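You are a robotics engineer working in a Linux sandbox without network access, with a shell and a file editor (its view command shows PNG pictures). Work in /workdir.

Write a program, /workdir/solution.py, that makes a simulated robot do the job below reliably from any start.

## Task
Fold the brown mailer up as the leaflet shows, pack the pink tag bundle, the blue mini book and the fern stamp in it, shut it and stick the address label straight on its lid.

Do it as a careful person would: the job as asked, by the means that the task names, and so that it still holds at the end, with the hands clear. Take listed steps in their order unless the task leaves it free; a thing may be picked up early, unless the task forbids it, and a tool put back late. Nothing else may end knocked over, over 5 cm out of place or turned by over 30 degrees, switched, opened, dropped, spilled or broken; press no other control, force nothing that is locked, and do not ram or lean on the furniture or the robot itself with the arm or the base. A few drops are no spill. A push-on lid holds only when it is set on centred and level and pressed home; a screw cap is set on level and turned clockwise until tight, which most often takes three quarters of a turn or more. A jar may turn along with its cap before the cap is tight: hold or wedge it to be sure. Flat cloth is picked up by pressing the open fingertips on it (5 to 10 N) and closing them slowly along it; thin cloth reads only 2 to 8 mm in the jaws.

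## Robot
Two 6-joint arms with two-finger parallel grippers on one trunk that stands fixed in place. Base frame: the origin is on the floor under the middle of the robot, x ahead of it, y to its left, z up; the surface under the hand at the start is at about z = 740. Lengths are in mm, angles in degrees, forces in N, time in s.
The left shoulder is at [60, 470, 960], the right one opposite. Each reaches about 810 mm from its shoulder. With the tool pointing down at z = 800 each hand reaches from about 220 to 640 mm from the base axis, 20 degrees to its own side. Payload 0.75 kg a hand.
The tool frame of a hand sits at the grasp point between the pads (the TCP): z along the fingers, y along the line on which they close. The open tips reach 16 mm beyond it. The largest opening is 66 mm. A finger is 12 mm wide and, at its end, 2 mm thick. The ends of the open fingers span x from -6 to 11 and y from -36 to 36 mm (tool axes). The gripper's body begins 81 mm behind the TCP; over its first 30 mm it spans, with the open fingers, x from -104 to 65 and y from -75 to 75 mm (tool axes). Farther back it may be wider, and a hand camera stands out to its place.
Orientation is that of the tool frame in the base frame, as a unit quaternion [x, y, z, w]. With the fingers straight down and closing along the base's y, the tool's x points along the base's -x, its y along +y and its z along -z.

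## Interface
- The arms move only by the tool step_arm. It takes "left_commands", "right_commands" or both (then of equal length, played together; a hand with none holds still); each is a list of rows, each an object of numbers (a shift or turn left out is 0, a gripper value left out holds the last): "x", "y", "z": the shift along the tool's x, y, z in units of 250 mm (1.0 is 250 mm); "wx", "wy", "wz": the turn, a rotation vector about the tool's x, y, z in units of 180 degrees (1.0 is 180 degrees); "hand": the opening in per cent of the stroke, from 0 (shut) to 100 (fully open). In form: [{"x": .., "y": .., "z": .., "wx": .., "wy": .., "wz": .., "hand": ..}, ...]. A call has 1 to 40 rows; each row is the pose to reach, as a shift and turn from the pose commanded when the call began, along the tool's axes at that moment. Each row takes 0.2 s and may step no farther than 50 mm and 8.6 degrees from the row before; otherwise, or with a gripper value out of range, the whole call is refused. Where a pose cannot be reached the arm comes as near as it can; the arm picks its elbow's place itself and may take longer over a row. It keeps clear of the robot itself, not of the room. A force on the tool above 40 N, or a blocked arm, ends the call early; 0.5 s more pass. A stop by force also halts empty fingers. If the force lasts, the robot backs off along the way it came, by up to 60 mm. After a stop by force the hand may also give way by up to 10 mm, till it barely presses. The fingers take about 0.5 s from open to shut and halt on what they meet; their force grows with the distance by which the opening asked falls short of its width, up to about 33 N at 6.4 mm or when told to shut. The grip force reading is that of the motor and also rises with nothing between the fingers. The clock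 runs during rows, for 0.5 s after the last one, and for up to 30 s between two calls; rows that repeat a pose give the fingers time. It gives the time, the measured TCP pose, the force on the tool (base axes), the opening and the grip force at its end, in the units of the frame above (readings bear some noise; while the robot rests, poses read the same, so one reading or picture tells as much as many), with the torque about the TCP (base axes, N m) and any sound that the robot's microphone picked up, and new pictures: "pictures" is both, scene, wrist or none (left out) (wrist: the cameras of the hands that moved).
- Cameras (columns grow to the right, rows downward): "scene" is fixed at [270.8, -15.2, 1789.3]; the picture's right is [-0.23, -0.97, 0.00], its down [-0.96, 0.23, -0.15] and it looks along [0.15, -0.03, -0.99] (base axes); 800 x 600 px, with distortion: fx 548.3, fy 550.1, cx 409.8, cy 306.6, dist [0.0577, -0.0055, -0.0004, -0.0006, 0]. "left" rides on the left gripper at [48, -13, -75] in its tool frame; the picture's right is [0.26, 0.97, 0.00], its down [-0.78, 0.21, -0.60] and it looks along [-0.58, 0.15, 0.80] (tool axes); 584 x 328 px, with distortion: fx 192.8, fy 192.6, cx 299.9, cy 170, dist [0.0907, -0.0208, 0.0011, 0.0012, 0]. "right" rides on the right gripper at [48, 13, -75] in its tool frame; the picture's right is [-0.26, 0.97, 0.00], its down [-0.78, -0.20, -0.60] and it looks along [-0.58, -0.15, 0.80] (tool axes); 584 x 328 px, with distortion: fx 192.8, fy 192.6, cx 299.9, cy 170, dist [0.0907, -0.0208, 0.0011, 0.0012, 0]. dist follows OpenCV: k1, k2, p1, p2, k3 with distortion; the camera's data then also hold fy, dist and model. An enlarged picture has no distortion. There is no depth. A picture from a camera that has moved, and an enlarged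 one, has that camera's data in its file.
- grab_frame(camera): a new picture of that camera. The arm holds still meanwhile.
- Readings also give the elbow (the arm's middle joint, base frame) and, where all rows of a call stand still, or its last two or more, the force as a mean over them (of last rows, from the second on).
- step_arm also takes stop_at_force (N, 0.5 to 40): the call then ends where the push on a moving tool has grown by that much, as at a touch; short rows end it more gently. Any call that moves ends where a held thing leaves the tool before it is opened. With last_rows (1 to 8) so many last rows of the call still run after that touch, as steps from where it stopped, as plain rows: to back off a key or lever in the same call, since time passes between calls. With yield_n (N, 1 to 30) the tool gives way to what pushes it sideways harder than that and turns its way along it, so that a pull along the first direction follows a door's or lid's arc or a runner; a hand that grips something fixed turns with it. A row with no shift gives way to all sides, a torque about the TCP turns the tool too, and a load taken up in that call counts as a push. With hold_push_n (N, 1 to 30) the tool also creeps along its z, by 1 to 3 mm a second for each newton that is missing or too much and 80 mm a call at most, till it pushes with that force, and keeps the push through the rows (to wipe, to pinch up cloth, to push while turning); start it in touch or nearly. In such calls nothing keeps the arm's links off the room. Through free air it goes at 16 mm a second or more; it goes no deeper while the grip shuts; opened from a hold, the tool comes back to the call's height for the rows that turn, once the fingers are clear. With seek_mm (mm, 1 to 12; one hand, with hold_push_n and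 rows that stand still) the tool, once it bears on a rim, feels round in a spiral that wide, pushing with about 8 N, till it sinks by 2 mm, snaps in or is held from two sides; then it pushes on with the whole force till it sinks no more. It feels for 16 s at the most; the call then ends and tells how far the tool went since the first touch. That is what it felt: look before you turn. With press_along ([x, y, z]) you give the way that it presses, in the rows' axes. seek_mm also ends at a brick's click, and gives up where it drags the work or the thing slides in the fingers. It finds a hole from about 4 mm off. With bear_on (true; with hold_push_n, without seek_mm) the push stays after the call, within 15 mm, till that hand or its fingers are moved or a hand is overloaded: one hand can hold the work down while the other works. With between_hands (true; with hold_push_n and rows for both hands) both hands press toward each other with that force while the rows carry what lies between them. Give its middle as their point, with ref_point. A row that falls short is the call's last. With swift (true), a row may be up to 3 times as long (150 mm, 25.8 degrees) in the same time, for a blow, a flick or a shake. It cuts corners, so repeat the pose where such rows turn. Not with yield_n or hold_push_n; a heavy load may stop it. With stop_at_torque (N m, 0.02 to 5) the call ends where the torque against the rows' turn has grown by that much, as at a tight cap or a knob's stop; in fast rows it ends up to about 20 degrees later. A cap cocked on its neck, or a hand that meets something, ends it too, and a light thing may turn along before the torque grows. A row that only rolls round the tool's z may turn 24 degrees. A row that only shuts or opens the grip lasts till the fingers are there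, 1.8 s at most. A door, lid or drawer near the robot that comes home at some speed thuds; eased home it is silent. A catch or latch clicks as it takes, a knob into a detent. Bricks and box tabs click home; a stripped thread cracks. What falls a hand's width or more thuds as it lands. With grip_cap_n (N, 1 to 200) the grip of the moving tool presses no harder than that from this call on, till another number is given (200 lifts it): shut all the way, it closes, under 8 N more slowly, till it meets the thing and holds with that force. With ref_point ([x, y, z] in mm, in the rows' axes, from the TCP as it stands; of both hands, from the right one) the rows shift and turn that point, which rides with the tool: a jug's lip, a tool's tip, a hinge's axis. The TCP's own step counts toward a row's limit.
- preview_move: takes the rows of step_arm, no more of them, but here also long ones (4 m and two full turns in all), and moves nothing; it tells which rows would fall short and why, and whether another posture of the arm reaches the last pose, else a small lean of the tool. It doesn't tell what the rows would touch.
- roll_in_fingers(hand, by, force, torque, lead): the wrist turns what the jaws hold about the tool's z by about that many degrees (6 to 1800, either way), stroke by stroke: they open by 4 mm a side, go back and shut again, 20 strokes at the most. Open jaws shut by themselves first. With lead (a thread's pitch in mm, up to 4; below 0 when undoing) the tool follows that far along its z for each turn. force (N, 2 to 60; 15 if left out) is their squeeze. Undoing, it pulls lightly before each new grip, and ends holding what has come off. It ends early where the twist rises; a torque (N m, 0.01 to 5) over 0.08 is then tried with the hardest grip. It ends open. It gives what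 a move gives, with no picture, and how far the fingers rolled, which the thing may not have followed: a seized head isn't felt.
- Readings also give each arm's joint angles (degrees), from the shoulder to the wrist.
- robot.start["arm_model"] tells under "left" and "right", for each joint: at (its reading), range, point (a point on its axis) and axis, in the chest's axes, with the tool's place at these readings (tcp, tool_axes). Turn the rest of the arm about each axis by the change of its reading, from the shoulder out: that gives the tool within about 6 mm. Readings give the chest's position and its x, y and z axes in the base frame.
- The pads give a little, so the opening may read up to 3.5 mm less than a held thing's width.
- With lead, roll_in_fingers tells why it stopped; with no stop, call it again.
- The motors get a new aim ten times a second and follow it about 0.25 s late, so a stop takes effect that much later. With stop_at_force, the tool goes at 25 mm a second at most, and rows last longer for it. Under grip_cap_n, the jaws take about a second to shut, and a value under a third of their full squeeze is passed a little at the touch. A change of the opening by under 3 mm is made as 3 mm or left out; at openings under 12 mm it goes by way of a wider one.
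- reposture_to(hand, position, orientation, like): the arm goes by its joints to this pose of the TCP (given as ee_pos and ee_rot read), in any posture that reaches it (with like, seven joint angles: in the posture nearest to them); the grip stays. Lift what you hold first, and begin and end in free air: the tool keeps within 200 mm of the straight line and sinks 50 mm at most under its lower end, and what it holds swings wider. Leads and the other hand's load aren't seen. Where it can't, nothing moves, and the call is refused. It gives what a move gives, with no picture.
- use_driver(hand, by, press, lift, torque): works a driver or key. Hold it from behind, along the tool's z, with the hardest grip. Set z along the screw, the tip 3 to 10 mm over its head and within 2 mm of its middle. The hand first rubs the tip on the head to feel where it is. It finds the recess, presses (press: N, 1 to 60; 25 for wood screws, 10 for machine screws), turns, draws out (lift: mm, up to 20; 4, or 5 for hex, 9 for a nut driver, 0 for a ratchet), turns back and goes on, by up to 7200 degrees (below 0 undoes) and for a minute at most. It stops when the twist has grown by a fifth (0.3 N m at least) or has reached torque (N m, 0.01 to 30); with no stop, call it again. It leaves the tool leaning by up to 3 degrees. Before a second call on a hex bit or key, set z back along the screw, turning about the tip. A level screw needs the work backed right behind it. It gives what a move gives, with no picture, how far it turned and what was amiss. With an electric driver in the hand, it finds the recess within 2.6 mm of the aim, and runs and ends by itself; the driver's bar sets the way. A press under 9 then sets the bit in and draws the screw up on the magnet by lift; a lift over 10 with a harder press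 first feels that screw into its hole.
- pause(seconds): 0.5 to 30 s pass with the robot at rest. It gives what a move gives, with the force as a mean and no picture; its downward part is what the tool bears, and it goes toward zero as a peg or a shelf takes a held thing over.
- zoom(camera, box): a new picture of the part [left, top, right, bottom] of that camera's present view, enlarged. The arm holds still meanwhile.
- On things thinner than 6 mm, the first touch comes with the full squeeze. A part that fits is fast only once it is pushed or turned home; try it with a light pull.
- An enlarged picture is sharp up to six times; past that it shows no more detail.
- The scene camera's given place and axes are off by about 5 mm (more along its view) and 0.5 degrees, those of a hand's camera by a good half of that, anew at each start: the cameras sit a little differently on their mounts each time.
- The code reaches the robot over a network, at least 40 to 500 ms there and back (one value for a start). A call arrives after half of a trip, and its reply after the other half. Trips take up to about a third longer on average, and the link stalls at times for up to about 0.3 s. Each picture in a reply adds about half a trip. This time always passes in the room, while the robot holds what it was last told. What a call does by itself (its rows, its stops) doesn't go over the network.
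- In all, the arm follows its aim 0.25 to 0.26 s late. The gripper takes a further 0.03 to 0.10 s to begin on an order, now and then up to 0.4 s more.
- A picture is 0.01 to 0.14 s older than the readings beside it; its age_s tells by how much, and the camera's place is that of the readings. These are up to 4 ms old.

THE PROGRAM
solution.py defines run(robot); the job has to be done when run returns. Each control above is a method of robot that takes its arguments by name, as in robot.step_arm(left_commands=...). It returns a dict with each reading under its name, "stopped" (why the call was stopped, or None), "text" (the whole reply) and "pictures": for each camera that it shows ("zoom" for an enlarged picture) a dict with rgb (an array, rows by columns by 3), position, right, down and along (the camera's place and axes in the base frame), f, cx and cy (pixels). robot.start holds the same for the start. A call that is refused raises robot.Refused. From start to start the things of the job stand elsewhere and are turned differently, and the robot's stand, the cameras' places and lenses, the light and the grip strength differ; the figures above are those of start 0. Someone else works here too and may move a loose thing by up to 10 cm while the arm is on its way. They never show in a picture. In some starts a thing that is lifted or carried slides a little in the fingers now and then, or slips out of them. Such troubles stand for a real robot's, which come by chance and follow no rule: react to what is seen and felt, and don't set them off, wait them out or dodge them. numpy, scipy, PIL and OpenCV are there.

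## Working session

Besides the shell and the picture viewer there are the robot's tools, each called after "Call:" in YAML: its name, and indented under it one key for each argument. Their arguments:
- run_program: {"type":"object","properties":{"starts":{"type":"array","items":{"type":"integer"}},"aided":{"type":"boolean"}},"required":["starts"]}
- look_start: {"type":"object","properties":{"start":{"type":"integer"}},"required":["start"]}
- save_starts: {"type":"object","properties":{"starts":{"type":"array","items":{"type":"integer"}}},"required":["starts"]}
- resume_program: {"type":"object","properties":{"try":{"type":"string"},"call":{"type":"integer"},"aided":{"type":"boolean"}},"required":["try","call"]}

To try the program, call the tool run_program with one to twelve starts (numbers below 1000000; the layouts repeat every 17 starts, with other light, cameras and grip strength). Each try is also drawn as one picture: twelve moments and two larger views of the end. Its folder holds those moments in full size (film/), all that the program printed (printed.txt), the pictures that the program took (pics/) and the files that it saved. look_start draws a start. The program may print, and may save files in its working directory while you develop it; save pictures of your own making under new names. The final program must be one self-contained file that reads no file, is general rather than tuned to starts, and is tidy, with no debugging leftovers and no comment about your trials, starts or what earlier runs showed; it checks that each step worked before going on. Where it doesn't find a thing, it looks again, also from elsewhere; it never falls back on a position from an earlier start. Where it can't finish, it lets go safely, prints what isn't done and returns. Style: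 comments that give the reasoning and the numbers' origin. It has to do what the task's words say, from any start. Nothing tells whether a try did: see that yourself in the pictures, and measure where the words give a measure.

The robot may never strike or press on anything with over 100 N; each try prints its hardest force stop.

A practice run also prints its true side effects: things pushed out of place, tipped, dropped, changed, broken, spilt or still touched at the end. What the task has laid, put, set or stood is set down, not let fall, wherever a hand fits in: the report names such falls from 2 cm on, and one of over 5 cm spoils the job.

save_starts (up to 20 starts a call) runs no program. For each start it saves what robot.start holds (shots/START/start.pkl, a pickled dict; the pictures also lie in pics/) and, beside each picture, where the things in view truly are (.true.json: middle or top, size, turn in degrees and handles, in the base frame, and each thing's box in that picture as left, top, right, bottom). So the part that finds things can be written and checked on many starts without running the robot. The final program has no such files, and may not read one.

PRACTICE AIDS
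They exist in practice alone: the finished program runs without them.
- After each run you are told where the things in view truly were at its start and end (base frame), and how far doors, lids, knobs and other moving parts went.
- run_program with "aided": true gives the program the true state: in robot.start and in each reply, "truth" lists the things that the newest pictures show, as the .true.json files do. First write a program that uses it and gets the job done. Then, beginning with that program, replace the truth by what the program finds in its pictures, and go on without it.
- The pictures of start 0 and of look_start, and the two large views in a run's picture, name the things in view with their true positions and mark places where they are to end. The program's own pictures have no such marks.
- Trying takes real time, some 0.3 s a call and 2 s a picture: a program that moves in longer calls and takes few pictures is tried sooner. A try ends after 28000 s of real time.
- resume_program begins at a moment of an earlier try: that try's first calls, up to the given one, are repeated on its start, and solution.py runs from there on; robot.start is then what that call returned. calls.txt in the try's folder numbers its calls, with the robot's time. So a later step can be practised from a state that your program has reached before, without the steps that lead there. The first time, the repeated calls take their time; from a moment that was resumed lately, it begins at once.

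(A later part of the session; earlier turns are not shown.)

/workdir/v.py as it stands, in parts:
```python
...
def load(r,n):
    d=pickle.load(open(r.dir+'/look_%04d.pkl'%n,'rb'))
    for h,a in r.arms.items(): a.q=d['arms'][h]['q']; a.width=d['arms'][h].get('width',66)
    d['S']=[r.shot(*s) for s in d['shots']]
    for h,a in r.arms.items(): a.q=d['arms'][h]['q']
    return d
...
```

```bash
cd /workdir && cat dev.py ev.py v.py mk.sh ls_looks.py
```

```text
# ---- dev helpers
import pickle,base64,os,io,traceback,time,sys
np.set_printoptions(precision=1, suppress=True, linewidth=220)
PEEK=True; STATE=None; TRUTH=True; STOP_AT=None; MOCKED=False; CAP=6
class Spy:
    def __init__(s,r): s.r=r; s.start=r.start; s.Refused=r.Refused; s.n=0; s.truth={}; s.t=0; s.pics=[]; s.count=0; s.all=[]
    def __getattr__(s,name):
        f=getattr(s.r,name)
        def g(**k):
            r=f(**k); s.n+=1; s.t=r.get('t',s.t)
            if name in('zoom','grab_frame'): s.truth.update({t['name']:t for t in r.get('truth') or []}); s.pics.append(s.n)
            for p in r.get('pictures',{}).values(): p['idx']=s.count; s.count+=1
            for l in r['text'].split('\n'):
                if name in('step_arm','reposture_to') and not l.startswith(('t:','left_','right_','chest','left joints','right joints','taken','stops so far','stopped in')) and l and not MOCKED: print('  NOTE',s.n,l[:200])
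            return r
        return g
def part_name(t):
    w=t['name'].split()[2:]; s={'left':' L','right':' R'}.get(w[0],''); w=' '.join(w[1:] if s else w)
    return {'front wall':'front','back wall':'back','tuck flap':'flap','lid wing':'wing','outer wall':'outer','wall top':'top','inner wall':'inner'}.get(w,w)+s
def centre_of(n):
    o=np.array(PANELS[n][3],float); return (o.min(0)+o.max(0))/2
def true_state(T,guess):
    m=T.get('brown mailer')
    if m is None: return None,set()
    parts={part_name(t):t for t in T.values() if 'now' in t and t['name'].startswith('brown')}
    M=Mailer(m['centre'][0],m['centre'][1],wrap(m['yaw']+90),{**guess,**{n:t['now'] for n,t in parts.items()}})
    free=set()
    for n in parts:
        p=PANELS[n][0]
        while p!='bottom': free.add(p); p=PANELS[p][0]
    free=sorted(free-set(parts))
    if free:
        from scipy.optimize import least_squares
        f=lambda x:np.concatenate([M.copy(dict(zip(free,x))).point(n,*centre_of(n))-vec(*t['centre']) for n,t in parts.items()]+[0.02*(x-[M.folds[n] for n in free])])
        M.folds.update(zip(free,least_squares(f,[M.folds[n] for n in free]).x))
    M.tilt=m.get('tilt',0)
    return M,set(parts)|set(free)
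def mine(b,p):
    c,off=b.OFF; return turn(Z*off[2])@(vec(*p)-c)+c+vec(off[0],off[1],0)
def short(M,known=NAMES,skip=True):
    return ' '.join('%s=%.0f%s'%(n.replace('front','F').replace('back','B').replace('ear','e').replace('inner','i').replace('outer','o').replace('top','t').replace('wing','w').replace(' ',''),M.folds[n],'?'*(n not in known)) for n in NAMES if abs(M.folds[n])>1.5)+' @%.0f,%.0f,%.1f'%(M.x,M.y,M.yaw)
def caller():
    f=sys._getframe(1); out=[]
    while f:
        n=f.f_code.co_name
        if n not in('track','look','<lambda>','until','run','real_run','wrapped','<module>','<listcomp>','<genexpr>') and n in globals() or n in('moved','hold','clamp','steady','slide'): out.append(n)
        f=f.f_back
    return '<'.join(out[:3])
def record(b,kind,shots,**more):
    if MOCKED: return
    d=dict(kind=kind,shots=[(s.idx,s.arm and s.arm.side,s.arm and s.q) for s in shots],scene_error=b.scene_error,
           arms={a.side:dict(offsets=a.offsets,mount=a.mount,q=a.q,duty=b.duty[a],width=a.width) for a in b.arms},truth=dict(b.link.truth),OFF=getattr(b,'OFF',None),**more)
    with open('look_%04d.pkl'%b.link.n,'wb') as f: pickle.dump(d,f)
real_shot=Shot.__init__; TAKEN=[]
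def shot_init(s,picture,arm=None):
    real_shot(s,picture,arm); s.idx=picture.get('idx'); TAKEN.append((s.idx,arm and arm.side,arm and arm.q))
Shot.__init__=shot_init
def plain(M): return M and (M.x,M.y,M.yaw,dict(M.folds))
real_shots=Bench.shots
def spy_shots(b,points):
    b.link.truth.clear(); b.taken=real_shots(b,points); return b.taken
Bench.shots=spy_shots
real_track=globals().get('track')
def track(b,mailer,loose):
    if MOCKED: b.shots(mailer.outline()); return mailer
    t0=time.process_time(); seen=None
    if real_track:
        try: seen=real_track(b,mailer,loose)
        except Failed as e:
            print('  track failed',e)
            if not TRUTH: record(b,'track',b.taken,prior=plain(mailer),loose=loose,true=None,known=set(),where=caller()); raise
    else: b.shots(mailer.outline())
    shots=b.taken; pics=list(b.link.pics); dt=time.process_time()-t0
    T,known=true_state(b.link.truth,(seen or mailer).folds)
    if TRUTH and (T is None or set(loose[:4])-known):
        for c in('scene','left','right'): b.link.grab_frame(camera=c)
        T,known=true_state(b.link.truth,(seen or mailer).folds)
    b.link.pics=pics; tilt=0
    if T and hasattr(b,'OFF'): tilt=T.tilt; T=Mailer(*mine(b,(T.x,T.y,0))[:2],T.yaw+b.OFF[1][2],T.folds)
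    record(b,'track',shots,prior=plain(mailer),loose=loose,true=plain(T),known=known,where=caller(),seen=plain(seen))
    line='%d %ds %s: %s'%(b.link.n,b.link.t,caller(),short(T,known) if T else short(seen or mailer))+(' tilt %d'%tilt if tilt else '')
    if T and seen:
        bad={n:round(seen.folds[n]-T.folds[n]) for n in known if abs(seen.folds[n]-T.folds[n])>(4 if n[:3] not in('top','inn') else 15)}
        line+=' | err %.1f %.1f %.1f %s'%(seen.x-T.x,seen.y-T.y,seen.yaw-T.yaw,bad or '')
    print(line)
    return (T or seen or mailer) if TRUTH else seen
def true_thing(b,name,size):
    t=b.link.truth.get(name)
    if t: return Thing(mine(b,t['centre']),t['yaw']+b.OFF[1][2]+90*(t['size'][1]>t['size'][0]),size)
def wrap_finder(fname,tname,size):
    real=globals().get(fname)
    def wrapped(b,*a):
        name=tname(*a); b.link.truth.clear(); n0=len(TAKEN); seen=None; arm=a[0] if a and isinstance(a[0],Arm) else None
        if real and not MOCKED:
            try: seen=real(b,*a)
            except Failed as e:
                print('  %s failed'%fname,e)
                if not TRUTH: raise
        elif arm: close_up(b,arm,a[-1].corners(25))
        else:
            for h in b.arms: b.watch(h)
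            shoot(b)
        T=hasattr(b,'OFF') and true_thing(b,name,size(*a))
        if not T and TRUTH:
            for c in('scene','left','right'): b.link.grab_frame(camera=c)
            T=true_thing(b,name,size(*a))
        if not MOCKED:
            with open('look_%04d.pkl'%b.link.n,'wb') as f: pickle.dump(dict(kind=fname,name=name,shots=TAKEN[n0:],scene_error=b.scene_error,arm=arm and arm.side,arms={h.side:dict(offsets=h.offsets,mount=h.mount,q=h.q) for h in b.arms},truth=dict(b.link.truth),OFF=getattr(b,'OFF',None),mailer=plain(b.mailer)),f)
            print(b.link.n,fname,name,T and (T.centre.round(),round(T.yaw)),seen and (('err',seen.centre-T.centre,round(wrap(seen.yaw-T.yaw,180),1)) if T else (seen.centre.round(),round(seen.yaw))))
        if not TRUTH: return seen
        T=T or seen or (a[-1] if arm else None)
        if not T: raise Failed('no truth for '+name)
        if name=='address label':
            T.yaw=wrap(T.yaw,180); b.things['label']=T; b.things['feeder']=Thing(T.at(38,0,-37),T.yaw,FEEDER_SIZE)
        else: b.things[name]=T
        return T
    globals()[fname]=wrapped
wrap_finder('find_item',lambda n:n,lambda n:ITEMS[n]); wrap_finder('check_item',lambda a,n,t:n,lambda a,n,t:ITEMS[n])
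wrap_finder('find_label',lambda:'address label',lambda:LABEL_SIZE); wrap_finder('check_label',lambda a,t:'address label',lambda a,t:LABEL_SIZE)
if 'label_in_hand' not in globals():
    def label_in_hand(b,arm,R):
        b.link.truth.clear(); tip=arm.pose()[0]; pts=np.array([tip+vec(u,v,w) for u in(-20,90) for v in(-45,45) for w in(-70,10)])
        shots=[close_up(b,a,pts) for a in(None,*b.arms)]; record(b,'label',shots,mailer=plain(b.mailer)); MOCKED or print('label in hand',b.link.truth.get('address label'),tip)
        return np.zeros(3),0
real_measure=measure_robot
def measure_robot(b):
    if MOCKED:
        b.link.grab_frame(camera='scene'); b.mailer=true_state(b.link.truth,{})[0]; park(b,*b.arms)
    else: real_measure(b)
    T=true_state(b.link.truth,{})[0]
    if T: b.OFF=vec(T.x,T.y,0),vec(b.mailer.x-T.x,b.mailer.y-T.y,b.mailer.yaw-T.yaw)
    MOCKED or print('survey',short(b.mailer),T and b.OFF[1],b.left.offsets,b.right.offsets)
class Pk(pickle.Pickler):
    def persistent_id(s,o): return o.__name__ if isinstance(o,type) and o.__module__==Arm.__module__ else None
class Unpk(pickle.Unpickler):
    def persistent_load(s,n): return globals()[n]
def save(b):
    if MOCKED: return
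    d={k:v for k,v in b.__dict__.items() if k not in('link','reply','taken','cameras')}
    cams={a:{**s.__dict__,'tint':None,'given':{**s.given.__dict__,'rgb':s.given.rgb.shape}} for a,s in b.cameras.items()}
    with open('ck_%04d.pkl'%b.link.n,'wb') as f: Pk(f).dump((d,cams,b.link.n))
real_until=Bench.until
def until(b,done,step,*a,**k):
    if STATE and b.mailer and b.mailer.folds['back ear L']>60 and {'raise_front','raise_back','bend_back'}&set(step.__code__.co_names): return
    if STATE and b.mailer and b.mailer.folds['outer L']>30 and 'step' in step.__code__.co_freevars: return
    def logged():
        if b.mailer: save(b)
        if STOP_AT and STOP_AT(b): end(); raise SystemExit
        try: step()
        except Failed:
            print('  FAILED at',b.link.n,'>'.join('%s:%d'%(f.name,f.lineno) for f in traceback.extract_tb(sys.exc_info()[2])[1:] if f.name!='<lambda>'))
            if MOCKED: raise SystemExit
            raise
    if a and CAP: a=(min(a[0],CAP),)
    return real_until(b,done,logged,*a,**k)
Bench.until=until
def peek(b,tag):
    if MOCKED: return
    b.link.truth.clear(); pics=list(b.link.pics)
    for c in('scene','left','right'): b.link.grab_frame(camera=c)
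    T,known=true_state(b.link.truth,{})
    if T: print('  %d peek %s'%(b.link.n,tag),short(Mailer(*mine(b,(T.x,T.y,0))[:2],T.yaw+b.OFF[1][2],T.folds),known),'tilt',T.tilt)
real_wait=Robot.wait
def wait(b,seconds):
    real_wait(b,seconds)
    if PEEK and seconds>10 and sys._getframe(1).f_code.co_name!='fold_front_ear': peek(b,'dwell')
Robot.wait=wait
real_move=Robot.move
def move(b,paths,*a,**k):
    try: return real_move(b,paths,*a,**k)
    finally:
        if not MOCKED and b.mailer:
            f=sys._getframe(1)
            if PEEK and f.f_code.co_name=='roll_strip' and k.get('step')==2: peek(b,'iron %s'%[round(x) for x in next(iter(paths)).miss()])
            with open('trace.txt','a') as o: o.write('%d %s:%d '%(b.link.n,f.f_code.co_name,f.f_lineno)+' | '.join('%s tip %s miss %s F %s w %.1f'%(h.side[0],b.mailer.local(h.pose()[0]).round(),h.miss()@b.mailer.R,(h.force@b.mailer.R).round(),h.width) for h in paths)+'\n')
Robot.move=move
real_grip=Bench.grip
def grip(b,arm,force):
    real_grip(b,arm,force)
    if MOCKED: arm.width=next((s[1] for n,s in ITEMS.items() if n not in b.packed),0) if force==8 else 2.2
    else: print('  %d grip %.1f miss %s'%(b.link.n,arm.width,arm.miss()))
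Bench.grip=grip
real_init=Bench.__init__
def init(b,link):
    if STATE is None: return real_init(b,link)
    d,cams,n=Unpk(io.BytesIO(base64.b64decode(STATE))).load(); b.__dict__.update(d); b.link=link; link.n=n; b.reply=link.start; b.cameras={}
    for a,s in cams.items():
        v=object.__new__(View); v.__dict__.update(s['given']); v.rgb=np.zeros(v.rgb,np.uint8); c=b.cameras[a]=object.__new__(Shot); c.__dict__.update(s); c.given=v
Bench.__init__=init
def end(): print("\n"*(0 if MOCKED else 4000))
real_run=run
def run(robot):
    try: real_run(Spy(robot))
    except SystemExit: return
    except Exception: print('CRASH',traceback.format_exc()[-900:])
    end()
real_peel=peel_label
def peel_label(b,arm):
    s=real_peel(b,arm); print('label style',s,'tilt',round(np.degrees(np.arccos(abs(arm.pose()[1][2,1]))))); return s
"""python3 ev.py mode run[:n,n..] ...   mode: rec (recorded prior) | stale (previous state) | far (moved)"""
exec(open('v.py').read())
cv2.setNumThreads(1)
def nm(n): return n.replace('front','F').replace('back','B').replace('ear','e').replace('inner','i').replace('outer','o').replace('top','t').replace('wing','w').replace(' ','')
def cases(args):
    for a in args:
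        name,*sel=a.split(':'); sel=[int(x) for x in sel[0].split(',')] if sel else None
        for dname in sorted(glob.glob('runs/'+name)):
            r=Run(dname[5:]); last=None
            for f in r.looks:
                n=int(f[-8:-4]); d=pickle.load(open(f,'rb'))
                if d['kind']!='track': continue
                if sel is None or n in sel:
                    e=load(r,n); e['last']=last; yield r,n,e
                last=d['true'] or d.get('seen') or last
def sights_of(r,d,M): return [Sight(s,s.view(r.se),M.at(0,0,50)) for s in d['S']]
if __name__=='__main__':
    mode=sys.argv[1]; ims=[]; E=[]; rng=np.random.default_rng(0)
    for r,n,d in cases(sys.argv[2:]):
        if not d['true']: continue
        P=Mailer(*d['prior']); T=Mailer(*d['true']); loose=d['loose']
        if mode.startswith('stale'):
            if not loose or not d['last']: continue
            P=P.copy({k:d['last'][3][k] for k in loose})
        if mode.startswith('far'): P=Mailer(P.x+rng.uniform(-70,70),P.y+rng.uniform(-70,70),P.yaw+rng.uniform(-20,20),P.folds)
        t=time.process_time(); S=sights_of(r,d,P); M,q=follow(S,P,loose,110 if mode.startswith('far') else 25); t=time.process_time()-t
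        e={k:M.folds[k]-T.folds[k] for k in d['known']}; E.append({**e,'x':M.x-T.x,'y':M.y-T.y,'yaw':M.yaw-T.yaw,'t':t,'q':q})
        bad=' '.join('%s %.0f/%.0f'%(nm(k),M.folds[k],T.folds[k]) for k in NAMES if k in e and abs(e[k])>(1.5 if k in('front','back') else 15 if k[:3] in('top','inn') else 3))
        if bad or M.apart(T)>3 or q<0.3 or mode.endswith('+'): print(r.dir[5:],n,d['where'][:22],len(S),'q%.2f %.1fs  %.1f %.1f %.1f'%(q,t,M.x-T.x,M.y-T.y,M.yaw-T.yaw),bad,flush=True)
        if mode.endswith('+'): ims+=[draw(s.view,[(T,(255,0,255)),(M,(0,255,255))],1.5) for s in S]
    for k in ['x','y','yaw','t','q']+NAMES[1:]:
        v=[e[k] for e in E if k in e]
        if v: print('%s %.2f~%.2f'%(nm(k),np.median(v),np.percentile(np.abs(v-np.median(v)),80)),end=' | ')
    print(len(E))
    if ims: sheet(ims[:9],3,w=660)
import glob,pickle,json,sys,time,os
exec(''.join(open(f).read() for f in sorted(glob.glob('src/*.py'))))
from util import grid,loadpic
np.set_printoptions(precision=1,suppress=True,linewidth=200)
class Run:
    def __init__(s,name):
        s.dir=glob.glob('runs/'+name)[0]; s.k=int(s.dir.split('start')[1]); s.looks=sorted(glob.glob(s.dir+'/look_*.pkl'))
        s.files=sorted(glob.glob(s.dir+'/pics/*.png'),key=lambda f:(int(f.split('/')[-1].split('_')[0]),f))
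        n0=s.files[0].split('/')[-1].split('_')[0]; s.files=[f for f in s.files if f.split('/')[-1].split('_')[0]!=n0]
        st=pickle.load(open(f'shots/{s.k%17}/start.pkl','rb'))
        if os.path.exists(f'shots/{s.k}/start.pkl'): st=pickle.load(open(f'shots/{s.k}/start.pkl','rb'))
        s.start=st; s.arms={h:Arm(h,st) for h in('left','right')}; d=pickle.load(open(s.looks[-1],'rb')); s.se=d['scene_error']; s.OFF=d['OFF']
        for h,a in s.arms.items(): a.offsets,a.mount=d['arms'][h]['offsets'],d['arms'][h]['mount']
    def shot(s,name,side=None,q=None):
        p=loadpic((s.files[name][:-4]) if isinstance(name,int) else s.dir+'/pics/'+name)
        if side is None and isinstance(name,str) and name.split('_')[1] in s.arms: side=name.split('_')[1]
        if not side: return Shot(p)
        a=s.arms[side]
        if q is None:
            p0=s.start['pictures'][side]; tcp,R=a.tool; off=R.T@(p0['position']-tcp); Q=R.T@np.column_stack([p0['right'],p0['down'],p0['along']])
            R=Rot.from_matrix(np.column_stack([p['right'],p['down'],p['along']])@Q.T).as_matrix(); o=a.offsets; a.offsets=o*0
            q=max(a.postures(p['position']-R@off+R@TIP,R),key=lambda q:q[4]); a.offsets=o
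        a.q=q; return Shot(p,a)
def draw(view,M,scale=1,extra=()):
    im=cv2.resize(view.rgb[:,:,::-1],None,fx=scale,fy=scale,interpolation=cv2.INTER_CUBIC).copy()
    for Mk,c in ([(M,(0,255,255))] if isinstance(M,Mailer) else M):
        fr=Mk.frames(); P=rim_points(fr,view.eye,np.arange(len(RIM_PANEL)))[0]; s=1.-covered(fr,view.eye,P)
        for p in view.pixel(P[(s>0.985)&((P-view.eye)@view.R[:,2]>10)]): cv2.circle(im,tuple(int(x) for x in (p+.5)*scale),1,c,-1)
    for P in extra: cv2.circle(im,tuple(int(x) for x in (view.pixel(P)+.5)*scale),3,(0,0,255),1)
    return im
def load(r,n):
    d=pickle.load(open(r.dir+'/look_%04d.pkl'%n,'rb'))
    for h,a in r.arms.items(): a.q=d['arms'][h]['q']; a.width=d['arms'][h].get('width',66)
    d['S']=[r.shot(*s) for s in d['shots']]
    for h,a in r.arms.items(): a.q=d['arms'][h]['q']
    return d
def sheet(ims,cols,f='view/g.png',w=640):
    ims=[cv2.resize(i,(w,int(i.shape[0]*w/i.shape[1])),interpolation=cv2.INTER_AREA) for i in ims]; h=max(i.shape[0] for i in ims)
    ims=[np.pad(i,((0,h-i.shape[0]),(0,0),(0,0))) for i in ims]; ims+=[ims[0]*0]*(-len(ims)%cols)
    cv2.imwrite(f,np.vstack([np.hstack(ims[i:i+cols]) for i in range(0,len(ims),cols)]))
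# sh mk.sh [extra.py|-] [run call]
cat src/*.py dev.py > solution.py
if [ -n "$1" ] && [ "$1" != - ]; then cat $1 >> solution.py; fi
if [ -n "$2" ]; then f=$(ls runs/$2*/ck_$(printf %04d $3).pkl | tail -1); echo "STATE='$(base64 -w0 $f)'" >> solution.py; echo $f; fi
python3 -m py_compile solution.py
exec(open('v.py').read())
for name in sys.argv[1:]:
    r=Run(name)
    for f in r.looks:
        d=pickle.load(open(f,'rb'))
        print(f[-8:-4],d['kind'],d.get('where',d.get('name')),[(s[0],s[1] and s[1][0]) for s in d['shots']],d.get('loose') and len(d['loose']))
```

```bash
cd /workdir && ls runs | tail -30; for d in runs/05[5-9]* runs/06*; do echo $d $(ls $d/look_*.pkl 2>/dev/null | wc -l); done; export OMP_NUM_THREADS=1; time python3 ev.py rec '055*' '056*' '057*' '058*' '059*' '060*' 2>&1 | tail -80
```

```text
050_start9
051_start0
051_start11
051_start13
051_start2
051_start4
051_start6
051_start7
051_start9
052_start0
052_start11
052_start2
052_start4
052_start7
052_start9
053_start0
054_start0
055_start0
055_start11
055_start2
055_start9
056_start9
057_start9
058_start9
059_start2
060_start2
061_start13
061_start14
061_start4
061_start7
runs/055_start0 19
runs/055_start11 49
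runs/055_start2 67
runs/055_start9 18
runs/056_start9 22
runs/057_start9 12
runs/058_start9 6
runs/059_start2 9
runs/060_start2 42
runs/061_start13 7
runs/061_start14 7
runs/061_start4 7
runs/061_start7 7
055_start2 275 hook<raise_back<fold_b 3 q0.86 0.3s  0.3 0.5 -0.4 B -1/1
055_start2 283 moved<hold<raise_back 2 q0.84 0.1s  -0.3 0.5 -0.4 B -2/-0
055_start2 321 moved<hold<bend_back 2 q0.89 0.1s  0.2 0.8 0.2 oR 0/5
055_start2 490 moved<hold<hook 1 q0.88 0.1s  0.6 0.5 -0.1 B 72/70 FeR 83/86
055_start2 509 hook<build_side<fold_b 3 q0.86 0.3s  -0.0 0.7 -0.4 F 87/89
055_start2 583 stand<build_side<fold_ 3 q0.93 0.8s  0.1 0.5 -0.3 F 87/89
055_start2 599 roll_strip<build_side< 2 q0.91 0.3s  0.5 0.4 -0.4 oL 86/90 tL 55/13 iL 68/108
055_start2 609 roll_strip<build_side< 2 q0.41 0.4s  2.5 2.5 -0.4 F 91/87 tL 59/36 iL 81/105
055_start2 619 roll_strip<build_side< 2 q0.92 0.2s  -0.0 1.1 -0.3 tL 56/39 iL 78/94
055_start2 625 moved<hold<roll_strip 1 q0.72 0.2s  0.1 0.5 -0.5 BeL 89/86 oL 83/64 iL 107/80
055_start2 680 roll_strip<build_side< 2 q0.90 0.3s  -0.4 0.6 -0.2 tL 60/33 iL 68/95
055_start2 690 roll_strip<build_side< 2 q0.91 0.2s  0.0 0.7 -0.4 tL 58/39 iL 75/94
055_start2 700 roll_strip<build_side< 2 q0.91 0.2s  0.4 0.2 -0.2 tL 59/40 iL 76/95
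055_start2 708 moved<hold<roll_strip 1 q0.69 0.2s  0.3 0.6 -0.5 BeL 89/86 oL 84/66 iL 104/80 FeR 88/85
055_start2 730 moved<hold<build_side 2 q0.88 0.1s  -0.4 0.1 -0.3 FeL 84/87
055_start2 738 roll_strip<build_side< 2 q0.88 0.3s  0.6 0.8 -0.4 FeL 84/89 tL 58/37 iL 68/89
055_start2 748 roll_strip<build_side< 2 q0.90 0.2s  -0.1 0.3 -0.2 tL 59/37 iL 76/98
055_start2 755 roll_strip<build_side< 2 q0.89 0.2s  -0.5 0.4 -0.0 tL 59/40 iL 76/95
055_start2 763 moved<hold<roll_strip 1 q0.69 0.1s  -0.0 0.3 0.1 BeL 89/86 oL 84/68 iL 98/80
055_start2 797 roll_strip<build_side< 2 q0.87 0.3s  0.0 0.7 -0.1 FeL 85/89 tL 59/36 iL 68/90
055_start2 805 roll_strip<build_side< 2 q0.88 0.2s  -0.3 0.6 -0.5 tL 57/40 iL 77/94
055_start2 812 roll_strip<build_side< 2 q0.89 0.2s  0.2 0.8 -0.3 tL 57/40 iL 77/94
055_start2 817 moved<hold<roll_strip 1 q0.67 0.2s  0.8 1.2 0.0 BeL 89/86 oL 82/66 iL 103/80
055_start9 112 slide<fold_box 3 q0.77 0.2s  0.4 0.7 0.2 B -1/1
055_start9 164 hook<raise_front<fold_ 3 q0.74 0.3s  0.7 0.4 -0.1 B -1/1
055_start9 192 hook<raise_front<fold_ 3 q0.76 0.3s  0.0 -0.1 -0.6 B -1/1
055_start9 198 moved<hold<hook 2 q0.80 0.1s  0.1 -0.1 0.2 B -2/-0
055_start9 216 hook<raise_front<fold_ 3 q0.75 0.3s  0.6 0.1 -0.1 B -1/1
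055_start9 224 moved<hold<hook 2 q0.80 0.1s  0.4 -0.3 -0.2 B -2/0
055_start9 245 hook<raise_front<fold_ 3 q0.77 0.3s  0.5 -0.5 0.3 B -1/1
055_start9 252 moved<hold<hook 2 q0.80 0.1s  0.6 0.1 0.1 B -2/0
055_start9 273 hook<raise_front<fold_ 3 q0.75 0.3s  0.2 -0.3 -0.1 B -1/1
056_start9 143 raise_front<fold_box 3 q0.74 0.2s  0.6 0.5 0.2 B -1/1
056_start9 180 raise_front<fold_box 3 q0.74 0.2s  0.9 -0.2 -0.7 B -1/1
056_start9 207 raise_front<fold_box 3 q0.74 0.2s  0.0 -0.4 -0.1 B -1/1
056_start9 215 moved<hold<raise_front 2 q0.79 0.1s  0.4 -0.6 -0.3 B -2/0
056_start9 243 raise_front<fold_box 3 q0.76 0.2s  0.7 0.2 -0.6 B -1/1
056_start9 250 moved<hold<raise_front 2 q0.80 0.1s  -0.3 -0.7 -0.7 B -2/0
056_start9 272 raise_front<fold_box 3 q0.75 0.2s  0.5 0.6 -0.2 B -1/1
056_start9 280 moved<hold<raise_front 2 q0.80 0.1s  0.5 -0.3 -0.3 B -2/0
056_start9 299 raise_front<fold_box 3 q0.74 0.2s  0.2 0.5 -0.4 B -1/1
056_start9 307 moved<hold<raise_front 2 q0.80 0.1s  0.7 -0.2 -0.6 B -2/0
056_start9 327 raise_front<fold_box 3 q0.74 0.2s  0.3 0.2 -0.0 B -1/1
056_start9 335 moved<hold<raise_front 2 q0.78 0.1s  -0.0 -0.2 -0.4 B -2/0
056_start9 355 raise_front<fold_box 3 q0.73 0.2s  0.8 -0.0 -0.3 B -1/1
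056_start9 363 moved<hold<raise_front 2 q0.79 0.1s  -0.1 -0.6 -0.5 B -2/0
056_start9 382 raise_front<fold_box 3 q0.74 0.2s  0.7 -0.3 -0.6 B -1/1
057_start9 141 raise_front<fold_box 3 q0.74 0.2s  0.3 -0.2 -0.5 B -1/1
057_start9 166 raise_front<fold_box 3 q0.75 0.2s  0.1 -0.2 -0.6 B -1/1
057_start9 174 moved<hold<raise_front 2 q0.80 0.1s  0.5 -0.1 -0.7 B -2/0
057_start9 191 raise_front<fold_box 3 q0.74 0.2s  0.7 0.5 0.1 B -1/1
057_start9 199 moved<hold<raise_front 2 q0.80 0.1s  -0.0 -0.6 -0.2 B -2/0
057_start9 217 raise_front<fold_box 3 q0.76 0.2s  0.8 0.3 -0.1 B -1/1
058_start9 124 moved<hold<raise_front 2 q0.81 0.1s  0.3 -0.2 0.0 B -2/0
058_start9 172 raise_front<fold_box 3 q0.56 0.2s  1.5 0.6 0.1 F 4/21 B -2/1 FeL 6/0 FeR 7/0
059_start2 558 slide<fold_box 3 q0.20 1.2s  11.3 5.1 -4.7 F 80/87 B 73/69 lid -3/-0 FeL 94/87 wL -10/3 iR 23/0
059_start2 595 slide<fold_box 3 q0.78 0.9s  0.4 1.5 0.0 wL 6/2
059_start2 614 slide<fold_box 3 q0.70 0.9s  0.9 2.7 -0.7 B 71/69 wL 7/2
059_start2 632 slide<fold_box 3 q0.78 0.2s  -0.8 0.8 -0.5 iR 18/0
060_start2 575 roll_strip<build_side< 2 q0.91 0.3s  0.1 1.2 -0.5 BeL 86/90
060_start2 633 hook<build_side<fold_b 3 q0.91 0.2s  -0.0 0.7 -0.3 FeL 93/90
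060_start2 638 moved<hold<build_side 2 q0.91 0.1s  0.3 0.4 -0.4 oL 93/90
060_start2 669 roll_strip<build_side< 2 q0.84 0.3s  0.1 -0.2 -0.1 FeR 81/90 BeR 84/90
060_start2 678 roll_strip<build_side< 2 q0.87 0.1s  -0.1 -0.0 0.3 oR 93/90
060_start2 702 pack 2 q0.85 0.1s  -0.2 0.5 0.3 FeL 93/90 BeL 94/90
060_start2 715 pack 3 q0.88 0.2s  0.1 0.8 0.4 FeL 93/90 FeR 93/90
060_start2 725 pack 2 q0.86 0.1s  0.2 0.7 0.4 FeL 93/90 BeL 94/90
060_start2 738 pack 3 q0.88 0.2s  -0.0 0.7 0.4 FeL 93/90 FeR 93/90
060_start2 753 pack 2 q0.86 0.1s  0.2 0.7 0.4 FeL 93/90 BeL 94/90
060_start2 764 pack 3 q0.87 0.2s  -0.1 0.6 0.4 FeL 93/90 FeR 93/90
060_start2 773 moved<clamp<fold_flap 2 q0.81 0.1s  -0.5 0.7 -0.0 FeL 86/90
060_start2 818 moved<clamp<fold_wing 1 q0.87 0.1s  0.6 0.5 0.3 lid -3/-8
060_start2 837 fold_wing<shut_box 2 q0.80 0.4s  -1.6 0.1 0.5 FeR 93/90
060_start2 845 shut_box 3 q0.84 0.2s  -0.3 0.5 -0.4 lid -3/-6
060_start2 850 moved<steady<shut_lid 2 q0.86 0.2s  0.0 0.6 -0.5 FeL 93/90 BeL 93/90
060_start2 861 shut_lid<shut_box 1 q0.84 0.2s  1.2 2.5 0.2 B 93/90 lid 84/63
060_start2 875 shut_lid<shut_box 3 q0.83 0.5s  -0.0 0.9 0.3 lid 88/92 FeL 93/90
060_start2 890 stick_label 2 q0.89 0.1s  -0.7 0.2 0.1 FeL 93/90
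060_start2 932 smooth_label 3 q0.85 0.2s  0.1 0.6 0.4 FeL 93/90
x 0.11~0.73 | y 0.09~1.22 | yaw -0.19~0.44 | t 0.19~0.15 | q 0.84~0.09 | F 0.15~1.01 | B 0.03~1.68 | lid -0.51~2.50 | flap 0.49~2.09 | FeL 0.39~1.39 | BeL 0.25~1.20 | wL -0.05~0.87 | oL -0.03~1.48 | tL 0.78~3.55 | iL -0.47~4.13 | FeR 0.90~1.58 | BeR 0.50~0.97 | wR 0.22~0.55 | oR -0.38~1.14 | tR -0.04~1.64 | iR 1.02~2.34 | 199
real	1m13.517s
user	1m12.600s
sys	0m0.312s
```

```bash
cd /workdir && export OMP_NUM_THREADS=1; python3 ev.py rec '055_start0' 055_start11 2>&1 | tail -40; python3 ev.py rec+ 059_start2:558 058_start9:172 055_start11:634 | head -3; python3 - <<'E'
import pickle
for f in ['runs/059_start2/look_0558.pkl','runs/058_start9/look_0172.pkl','runs/055_start11/look_0634.pkl','runs/055_start11/look_0653.pkl']:
    d=pickle.load(open(f,'rb')); print(d['prior'][:3],d['true'][:3],d['loose'],{k:round(v) for k,v in d['true'][3].items()}, d['truth']['brown mailer'])
E
```

```text
055_start0 95 slide<fold_box 3 q0.78 0.2s  -0.2 -0.6 0.2 F -1/1 B -1/1
055_start0 114 slide<fold_box 3 q0.77 0.2s  -0.3 -0.7 -0.4 F -1/1
055_start0 187 hook<raise_front<fold_ 3 q0.77 0.3s  -0.7 -0.6 -0.5 B -1/1
055_start0 211 hook<raise_front<fold_ 3 q0.75 0.3s  -0.9 -0.7 -0.5 F -1/1 B -1/1
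055_start0 238 hook<raise_front<fold_ 3 q0.75 0.3s  -0.2 -1.2 -0.3 F -1/1 B -1/1
055_start0 264 hook<raise_front<fold_ 3 q0.73 0.2s  -1.0 -1.3 -0.4 F -2/1 B -1/1
055_start0 293 hook<raise_front<fold_ 3 q0.75 0.2s  -0.2 -1.0 -0.7 B -1/1
055_start11 95 slide<fold_box 3 q0.79 0.2s  0.7 -2.1 -0.9 
055_start11 120 moved<hold<hook 2 q0.72 0.1s  0.3 -1.7 -0.3 F 3/0
055_start11 144 moved<hold<hook 2 q0.72 0.1s  0.8 -1.3 -0.3 F 2/0
055_start11 170 moved<hold<hook 2 q0.73 0.1s  0.5 -1.9 -0.2 F 4/3
055_start11 196 moved<hold<raise_front 2 q0.68 0.1s  0.2 -1.7 0.0 FeR 3/0
055_start11 217 raise_front<fold_box 3 q0.68 0.3s  0.3 -1.6 -0.2 FeL -4/-17 FeR -0/-17
055_start11 235 slide<fold_box 3 q0.87 0.2s  0.1 -1.1 -0.4 F 88/87
055_start11 471 fold_front_ear<fold_bo 2 q0.90 0.2s  1.2 -1.1 -0.9 
055_start11 478 moved<hold<fold_back_e 1 q0.91 0.1s  1.1 -1.3 -0.8 
055_start11 494 fold_back_ear<fold_box 2 q0.91 0.4s  1.0 -1.3 -0.8 
055_start11 556 moved<hold<build_side 2 q0.80 0.1s  0.8 -1.4 -0.5 FeR 81/86
055_start11 607 moved<hold<build_side 2 q0.87 0.1s  1.1 -0.6 -0.1 FeR 82/86
055_start11 615 roll_strip<build_side< 2 q0.90 0.3s  0.9 -0.6 -0.0 BeL 84/90 oL 86/90 tL 56/13 iL 70/109
055_start11 623 roll_strip<build_side< 2 q0.93 0.2s  0.5 -1.0 -0.3 tL 58/39 iL 78/96
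055_start11 634 roll_strip<build_side< 2 q0.47 0.5s  6.4 -2.1 -2.1 lid 47/-0 wL 8/4 oL 82/87 tL 59/41 iL 62/99
055_start11 653 fold_box 3 q-0.27 1.6s  -17.7 -38.1 -19.9 F 92/90 B 97/79 flap -3/0 FeL -15/86 BeL 12/86 oL 38/51 iL 12/76 oR 116/-4
x 0.51~1.34 | y -1.24~0.57 | yaw -0.38~0.35 | t 0.23~0.17 | q 0.86~0.11 | F 0.29~1.22 | B -0.02~1.26 | lid -0.54~1.85 | flap 2.54~3.36 | FeL 0.17~0.85 | BeL -0.05~1.33 | wL -0.02~0.83 | oL -0.44~1.05 | tL 0.76~1.77 | iL 1.00~1.95 | FeR 1.57~1.28 | BeR 0.44~1.09 | wR 0.45~0.46 | oR -0.46~1.50 | tR -0.02~1.38 | iR 1.06~1.77 | 60
059_start2 558 slide<fold_box 3 q0.20 1.2s  11.3 5.1 -4.7 F 80/87 B 73/69 lid -3/-0 FeL 94/87 wL -10/3 iR 23/0
058_start9 172 raise_front<fold_box 3 q0.56 0.2s  1.5 0.6 0.1 F 4/21 B -2/1 FeL 6/0 FeR 7/0
055_start11 634 roll_strip<build_side< 2 q0.47 0.5s  6.4 -2.1 -2.1 lid 47/-0 wL 8/4 oL 82/87 tL 59/41 iL 62/99
(410, -6, 0) (np.float64(369.25593266216663), np.float64(-6.739395408659554), np.float64(8.185086309299257)) [] {'bottom': 0, 'front': 87, 'back': 69, 'lid': 0, 'flap': 0, 'front ear L': 87, 'back ear L': 87, 'wing L': 3, 'outer L': 47, 'top L': 1, 'inner L': 26, 'front ear R': 86, 'back ear R': 88, 'wing R': -1, 'outer R': 0, 'top R': 0, 'inner R': 0} {'name': 'brown mailer', 'centre': [370.0, -6.0, 741.0], 'size': [186.0, 123.0, 3.0], 'yaw': -82.0, 'tilt': 0, 'foot_top_z': [740.0, 743.0]}
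(np.float64(412.1274195293327), np.float64(-78.54028556302026), np.float64(-0.7837217619739576)) (np.float64(413.1274124049069), np.float64(-78.53651080463067), np.float64(-0.7837217619739576)) [] {'bottom': 0, 'front': 21, 'back': 1, 'lid': 0, 'flap': 0, 'front ear L': 0, 'back ear L': 0, 'wing L': 0, 'outer L': 0, 'top L': 0, 'inner L': 0, 'front ear R': 0, 'back ear R': 0, 'wing R': 0, 'outer R': 0, 'top R': 0, 'inner R': 0} {'name': 'brown mailer', 'centre': [422.0, -79.0, 742.0], 'size': [186.0, 123.0, 3.0], 'yaw': -91.0, 'tilt': 0, 'foot_top_z': [740.0, 743.0]}
(np.float64(303.9559670414212), np.float64(60.18973203295214), np.float64(-1.8270083146469336)) (np.float64(296.9529796775608), np.float64(61.16859258564153), np.float64(-2.8270083146469336)) ['top L', 'inner L'] {'bottom': 0, 'front': 87, 'back': 85, 'lid': 0, 'flap': 0, 'front ear L': 89, 'back ear L': 89, 'wing L': 4, 'outer L': 87, 'top L': 41, 'inner L': 99, 'front ear R': 85, 'back ear R': 88, 'wing R': -1, 'outer R': 0, 'top R': 0, 'inner R': 0} {'name': 'brown mailer', 'centre': [299.0, 60.0, 750.0], 'size': [186.0, 123.0, 3.0], 'yaw': -93.0, 'tilt': 8, 'foot_top_z': [740.0, 760.0]}
(np.float64(296.9529796775608), np.float64(61.16859258564153), np.float64(-2.8270083146469336)) (np.float64(339.77162748927174), np.float64(121.2981477110261), np.float64(23.172991685353068)) ['bottom', 'front', 'back', 'lid', 'flap', 'front ear L', 'back ear L', 'wing L', 'outer L', 'top L', 'inner L', 'front ear R', 'back ear R', 'wing R', 'outer R', 'top R', 'inner R'] {'bottom': 0, 'front': 90, 'back': 79, 'lid': 0, 'flap': 0, 'front ear L': 86, 'back ear L': 86, 'wing L': 4, 'outer L': 51, 'top L': 34, 'inner L': 76, 'front ear R': 85, 'back ear R': 88, 'wing R': -1, 'outer R': -4, 'top R': 11, 'inner R': 0} {'name':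 'brown mailer', 'centre': [342.0, 120.0, 741.0], 'size': [186.0, 123.0, 3.0], 'yaw': -67.0, 'tilt': 0, 'foot_top_z': [740.0, 743.0]}Exception ignored on flushing sys.stdout:
BrokenPipeError: [Errno 32] Broken pipe
```

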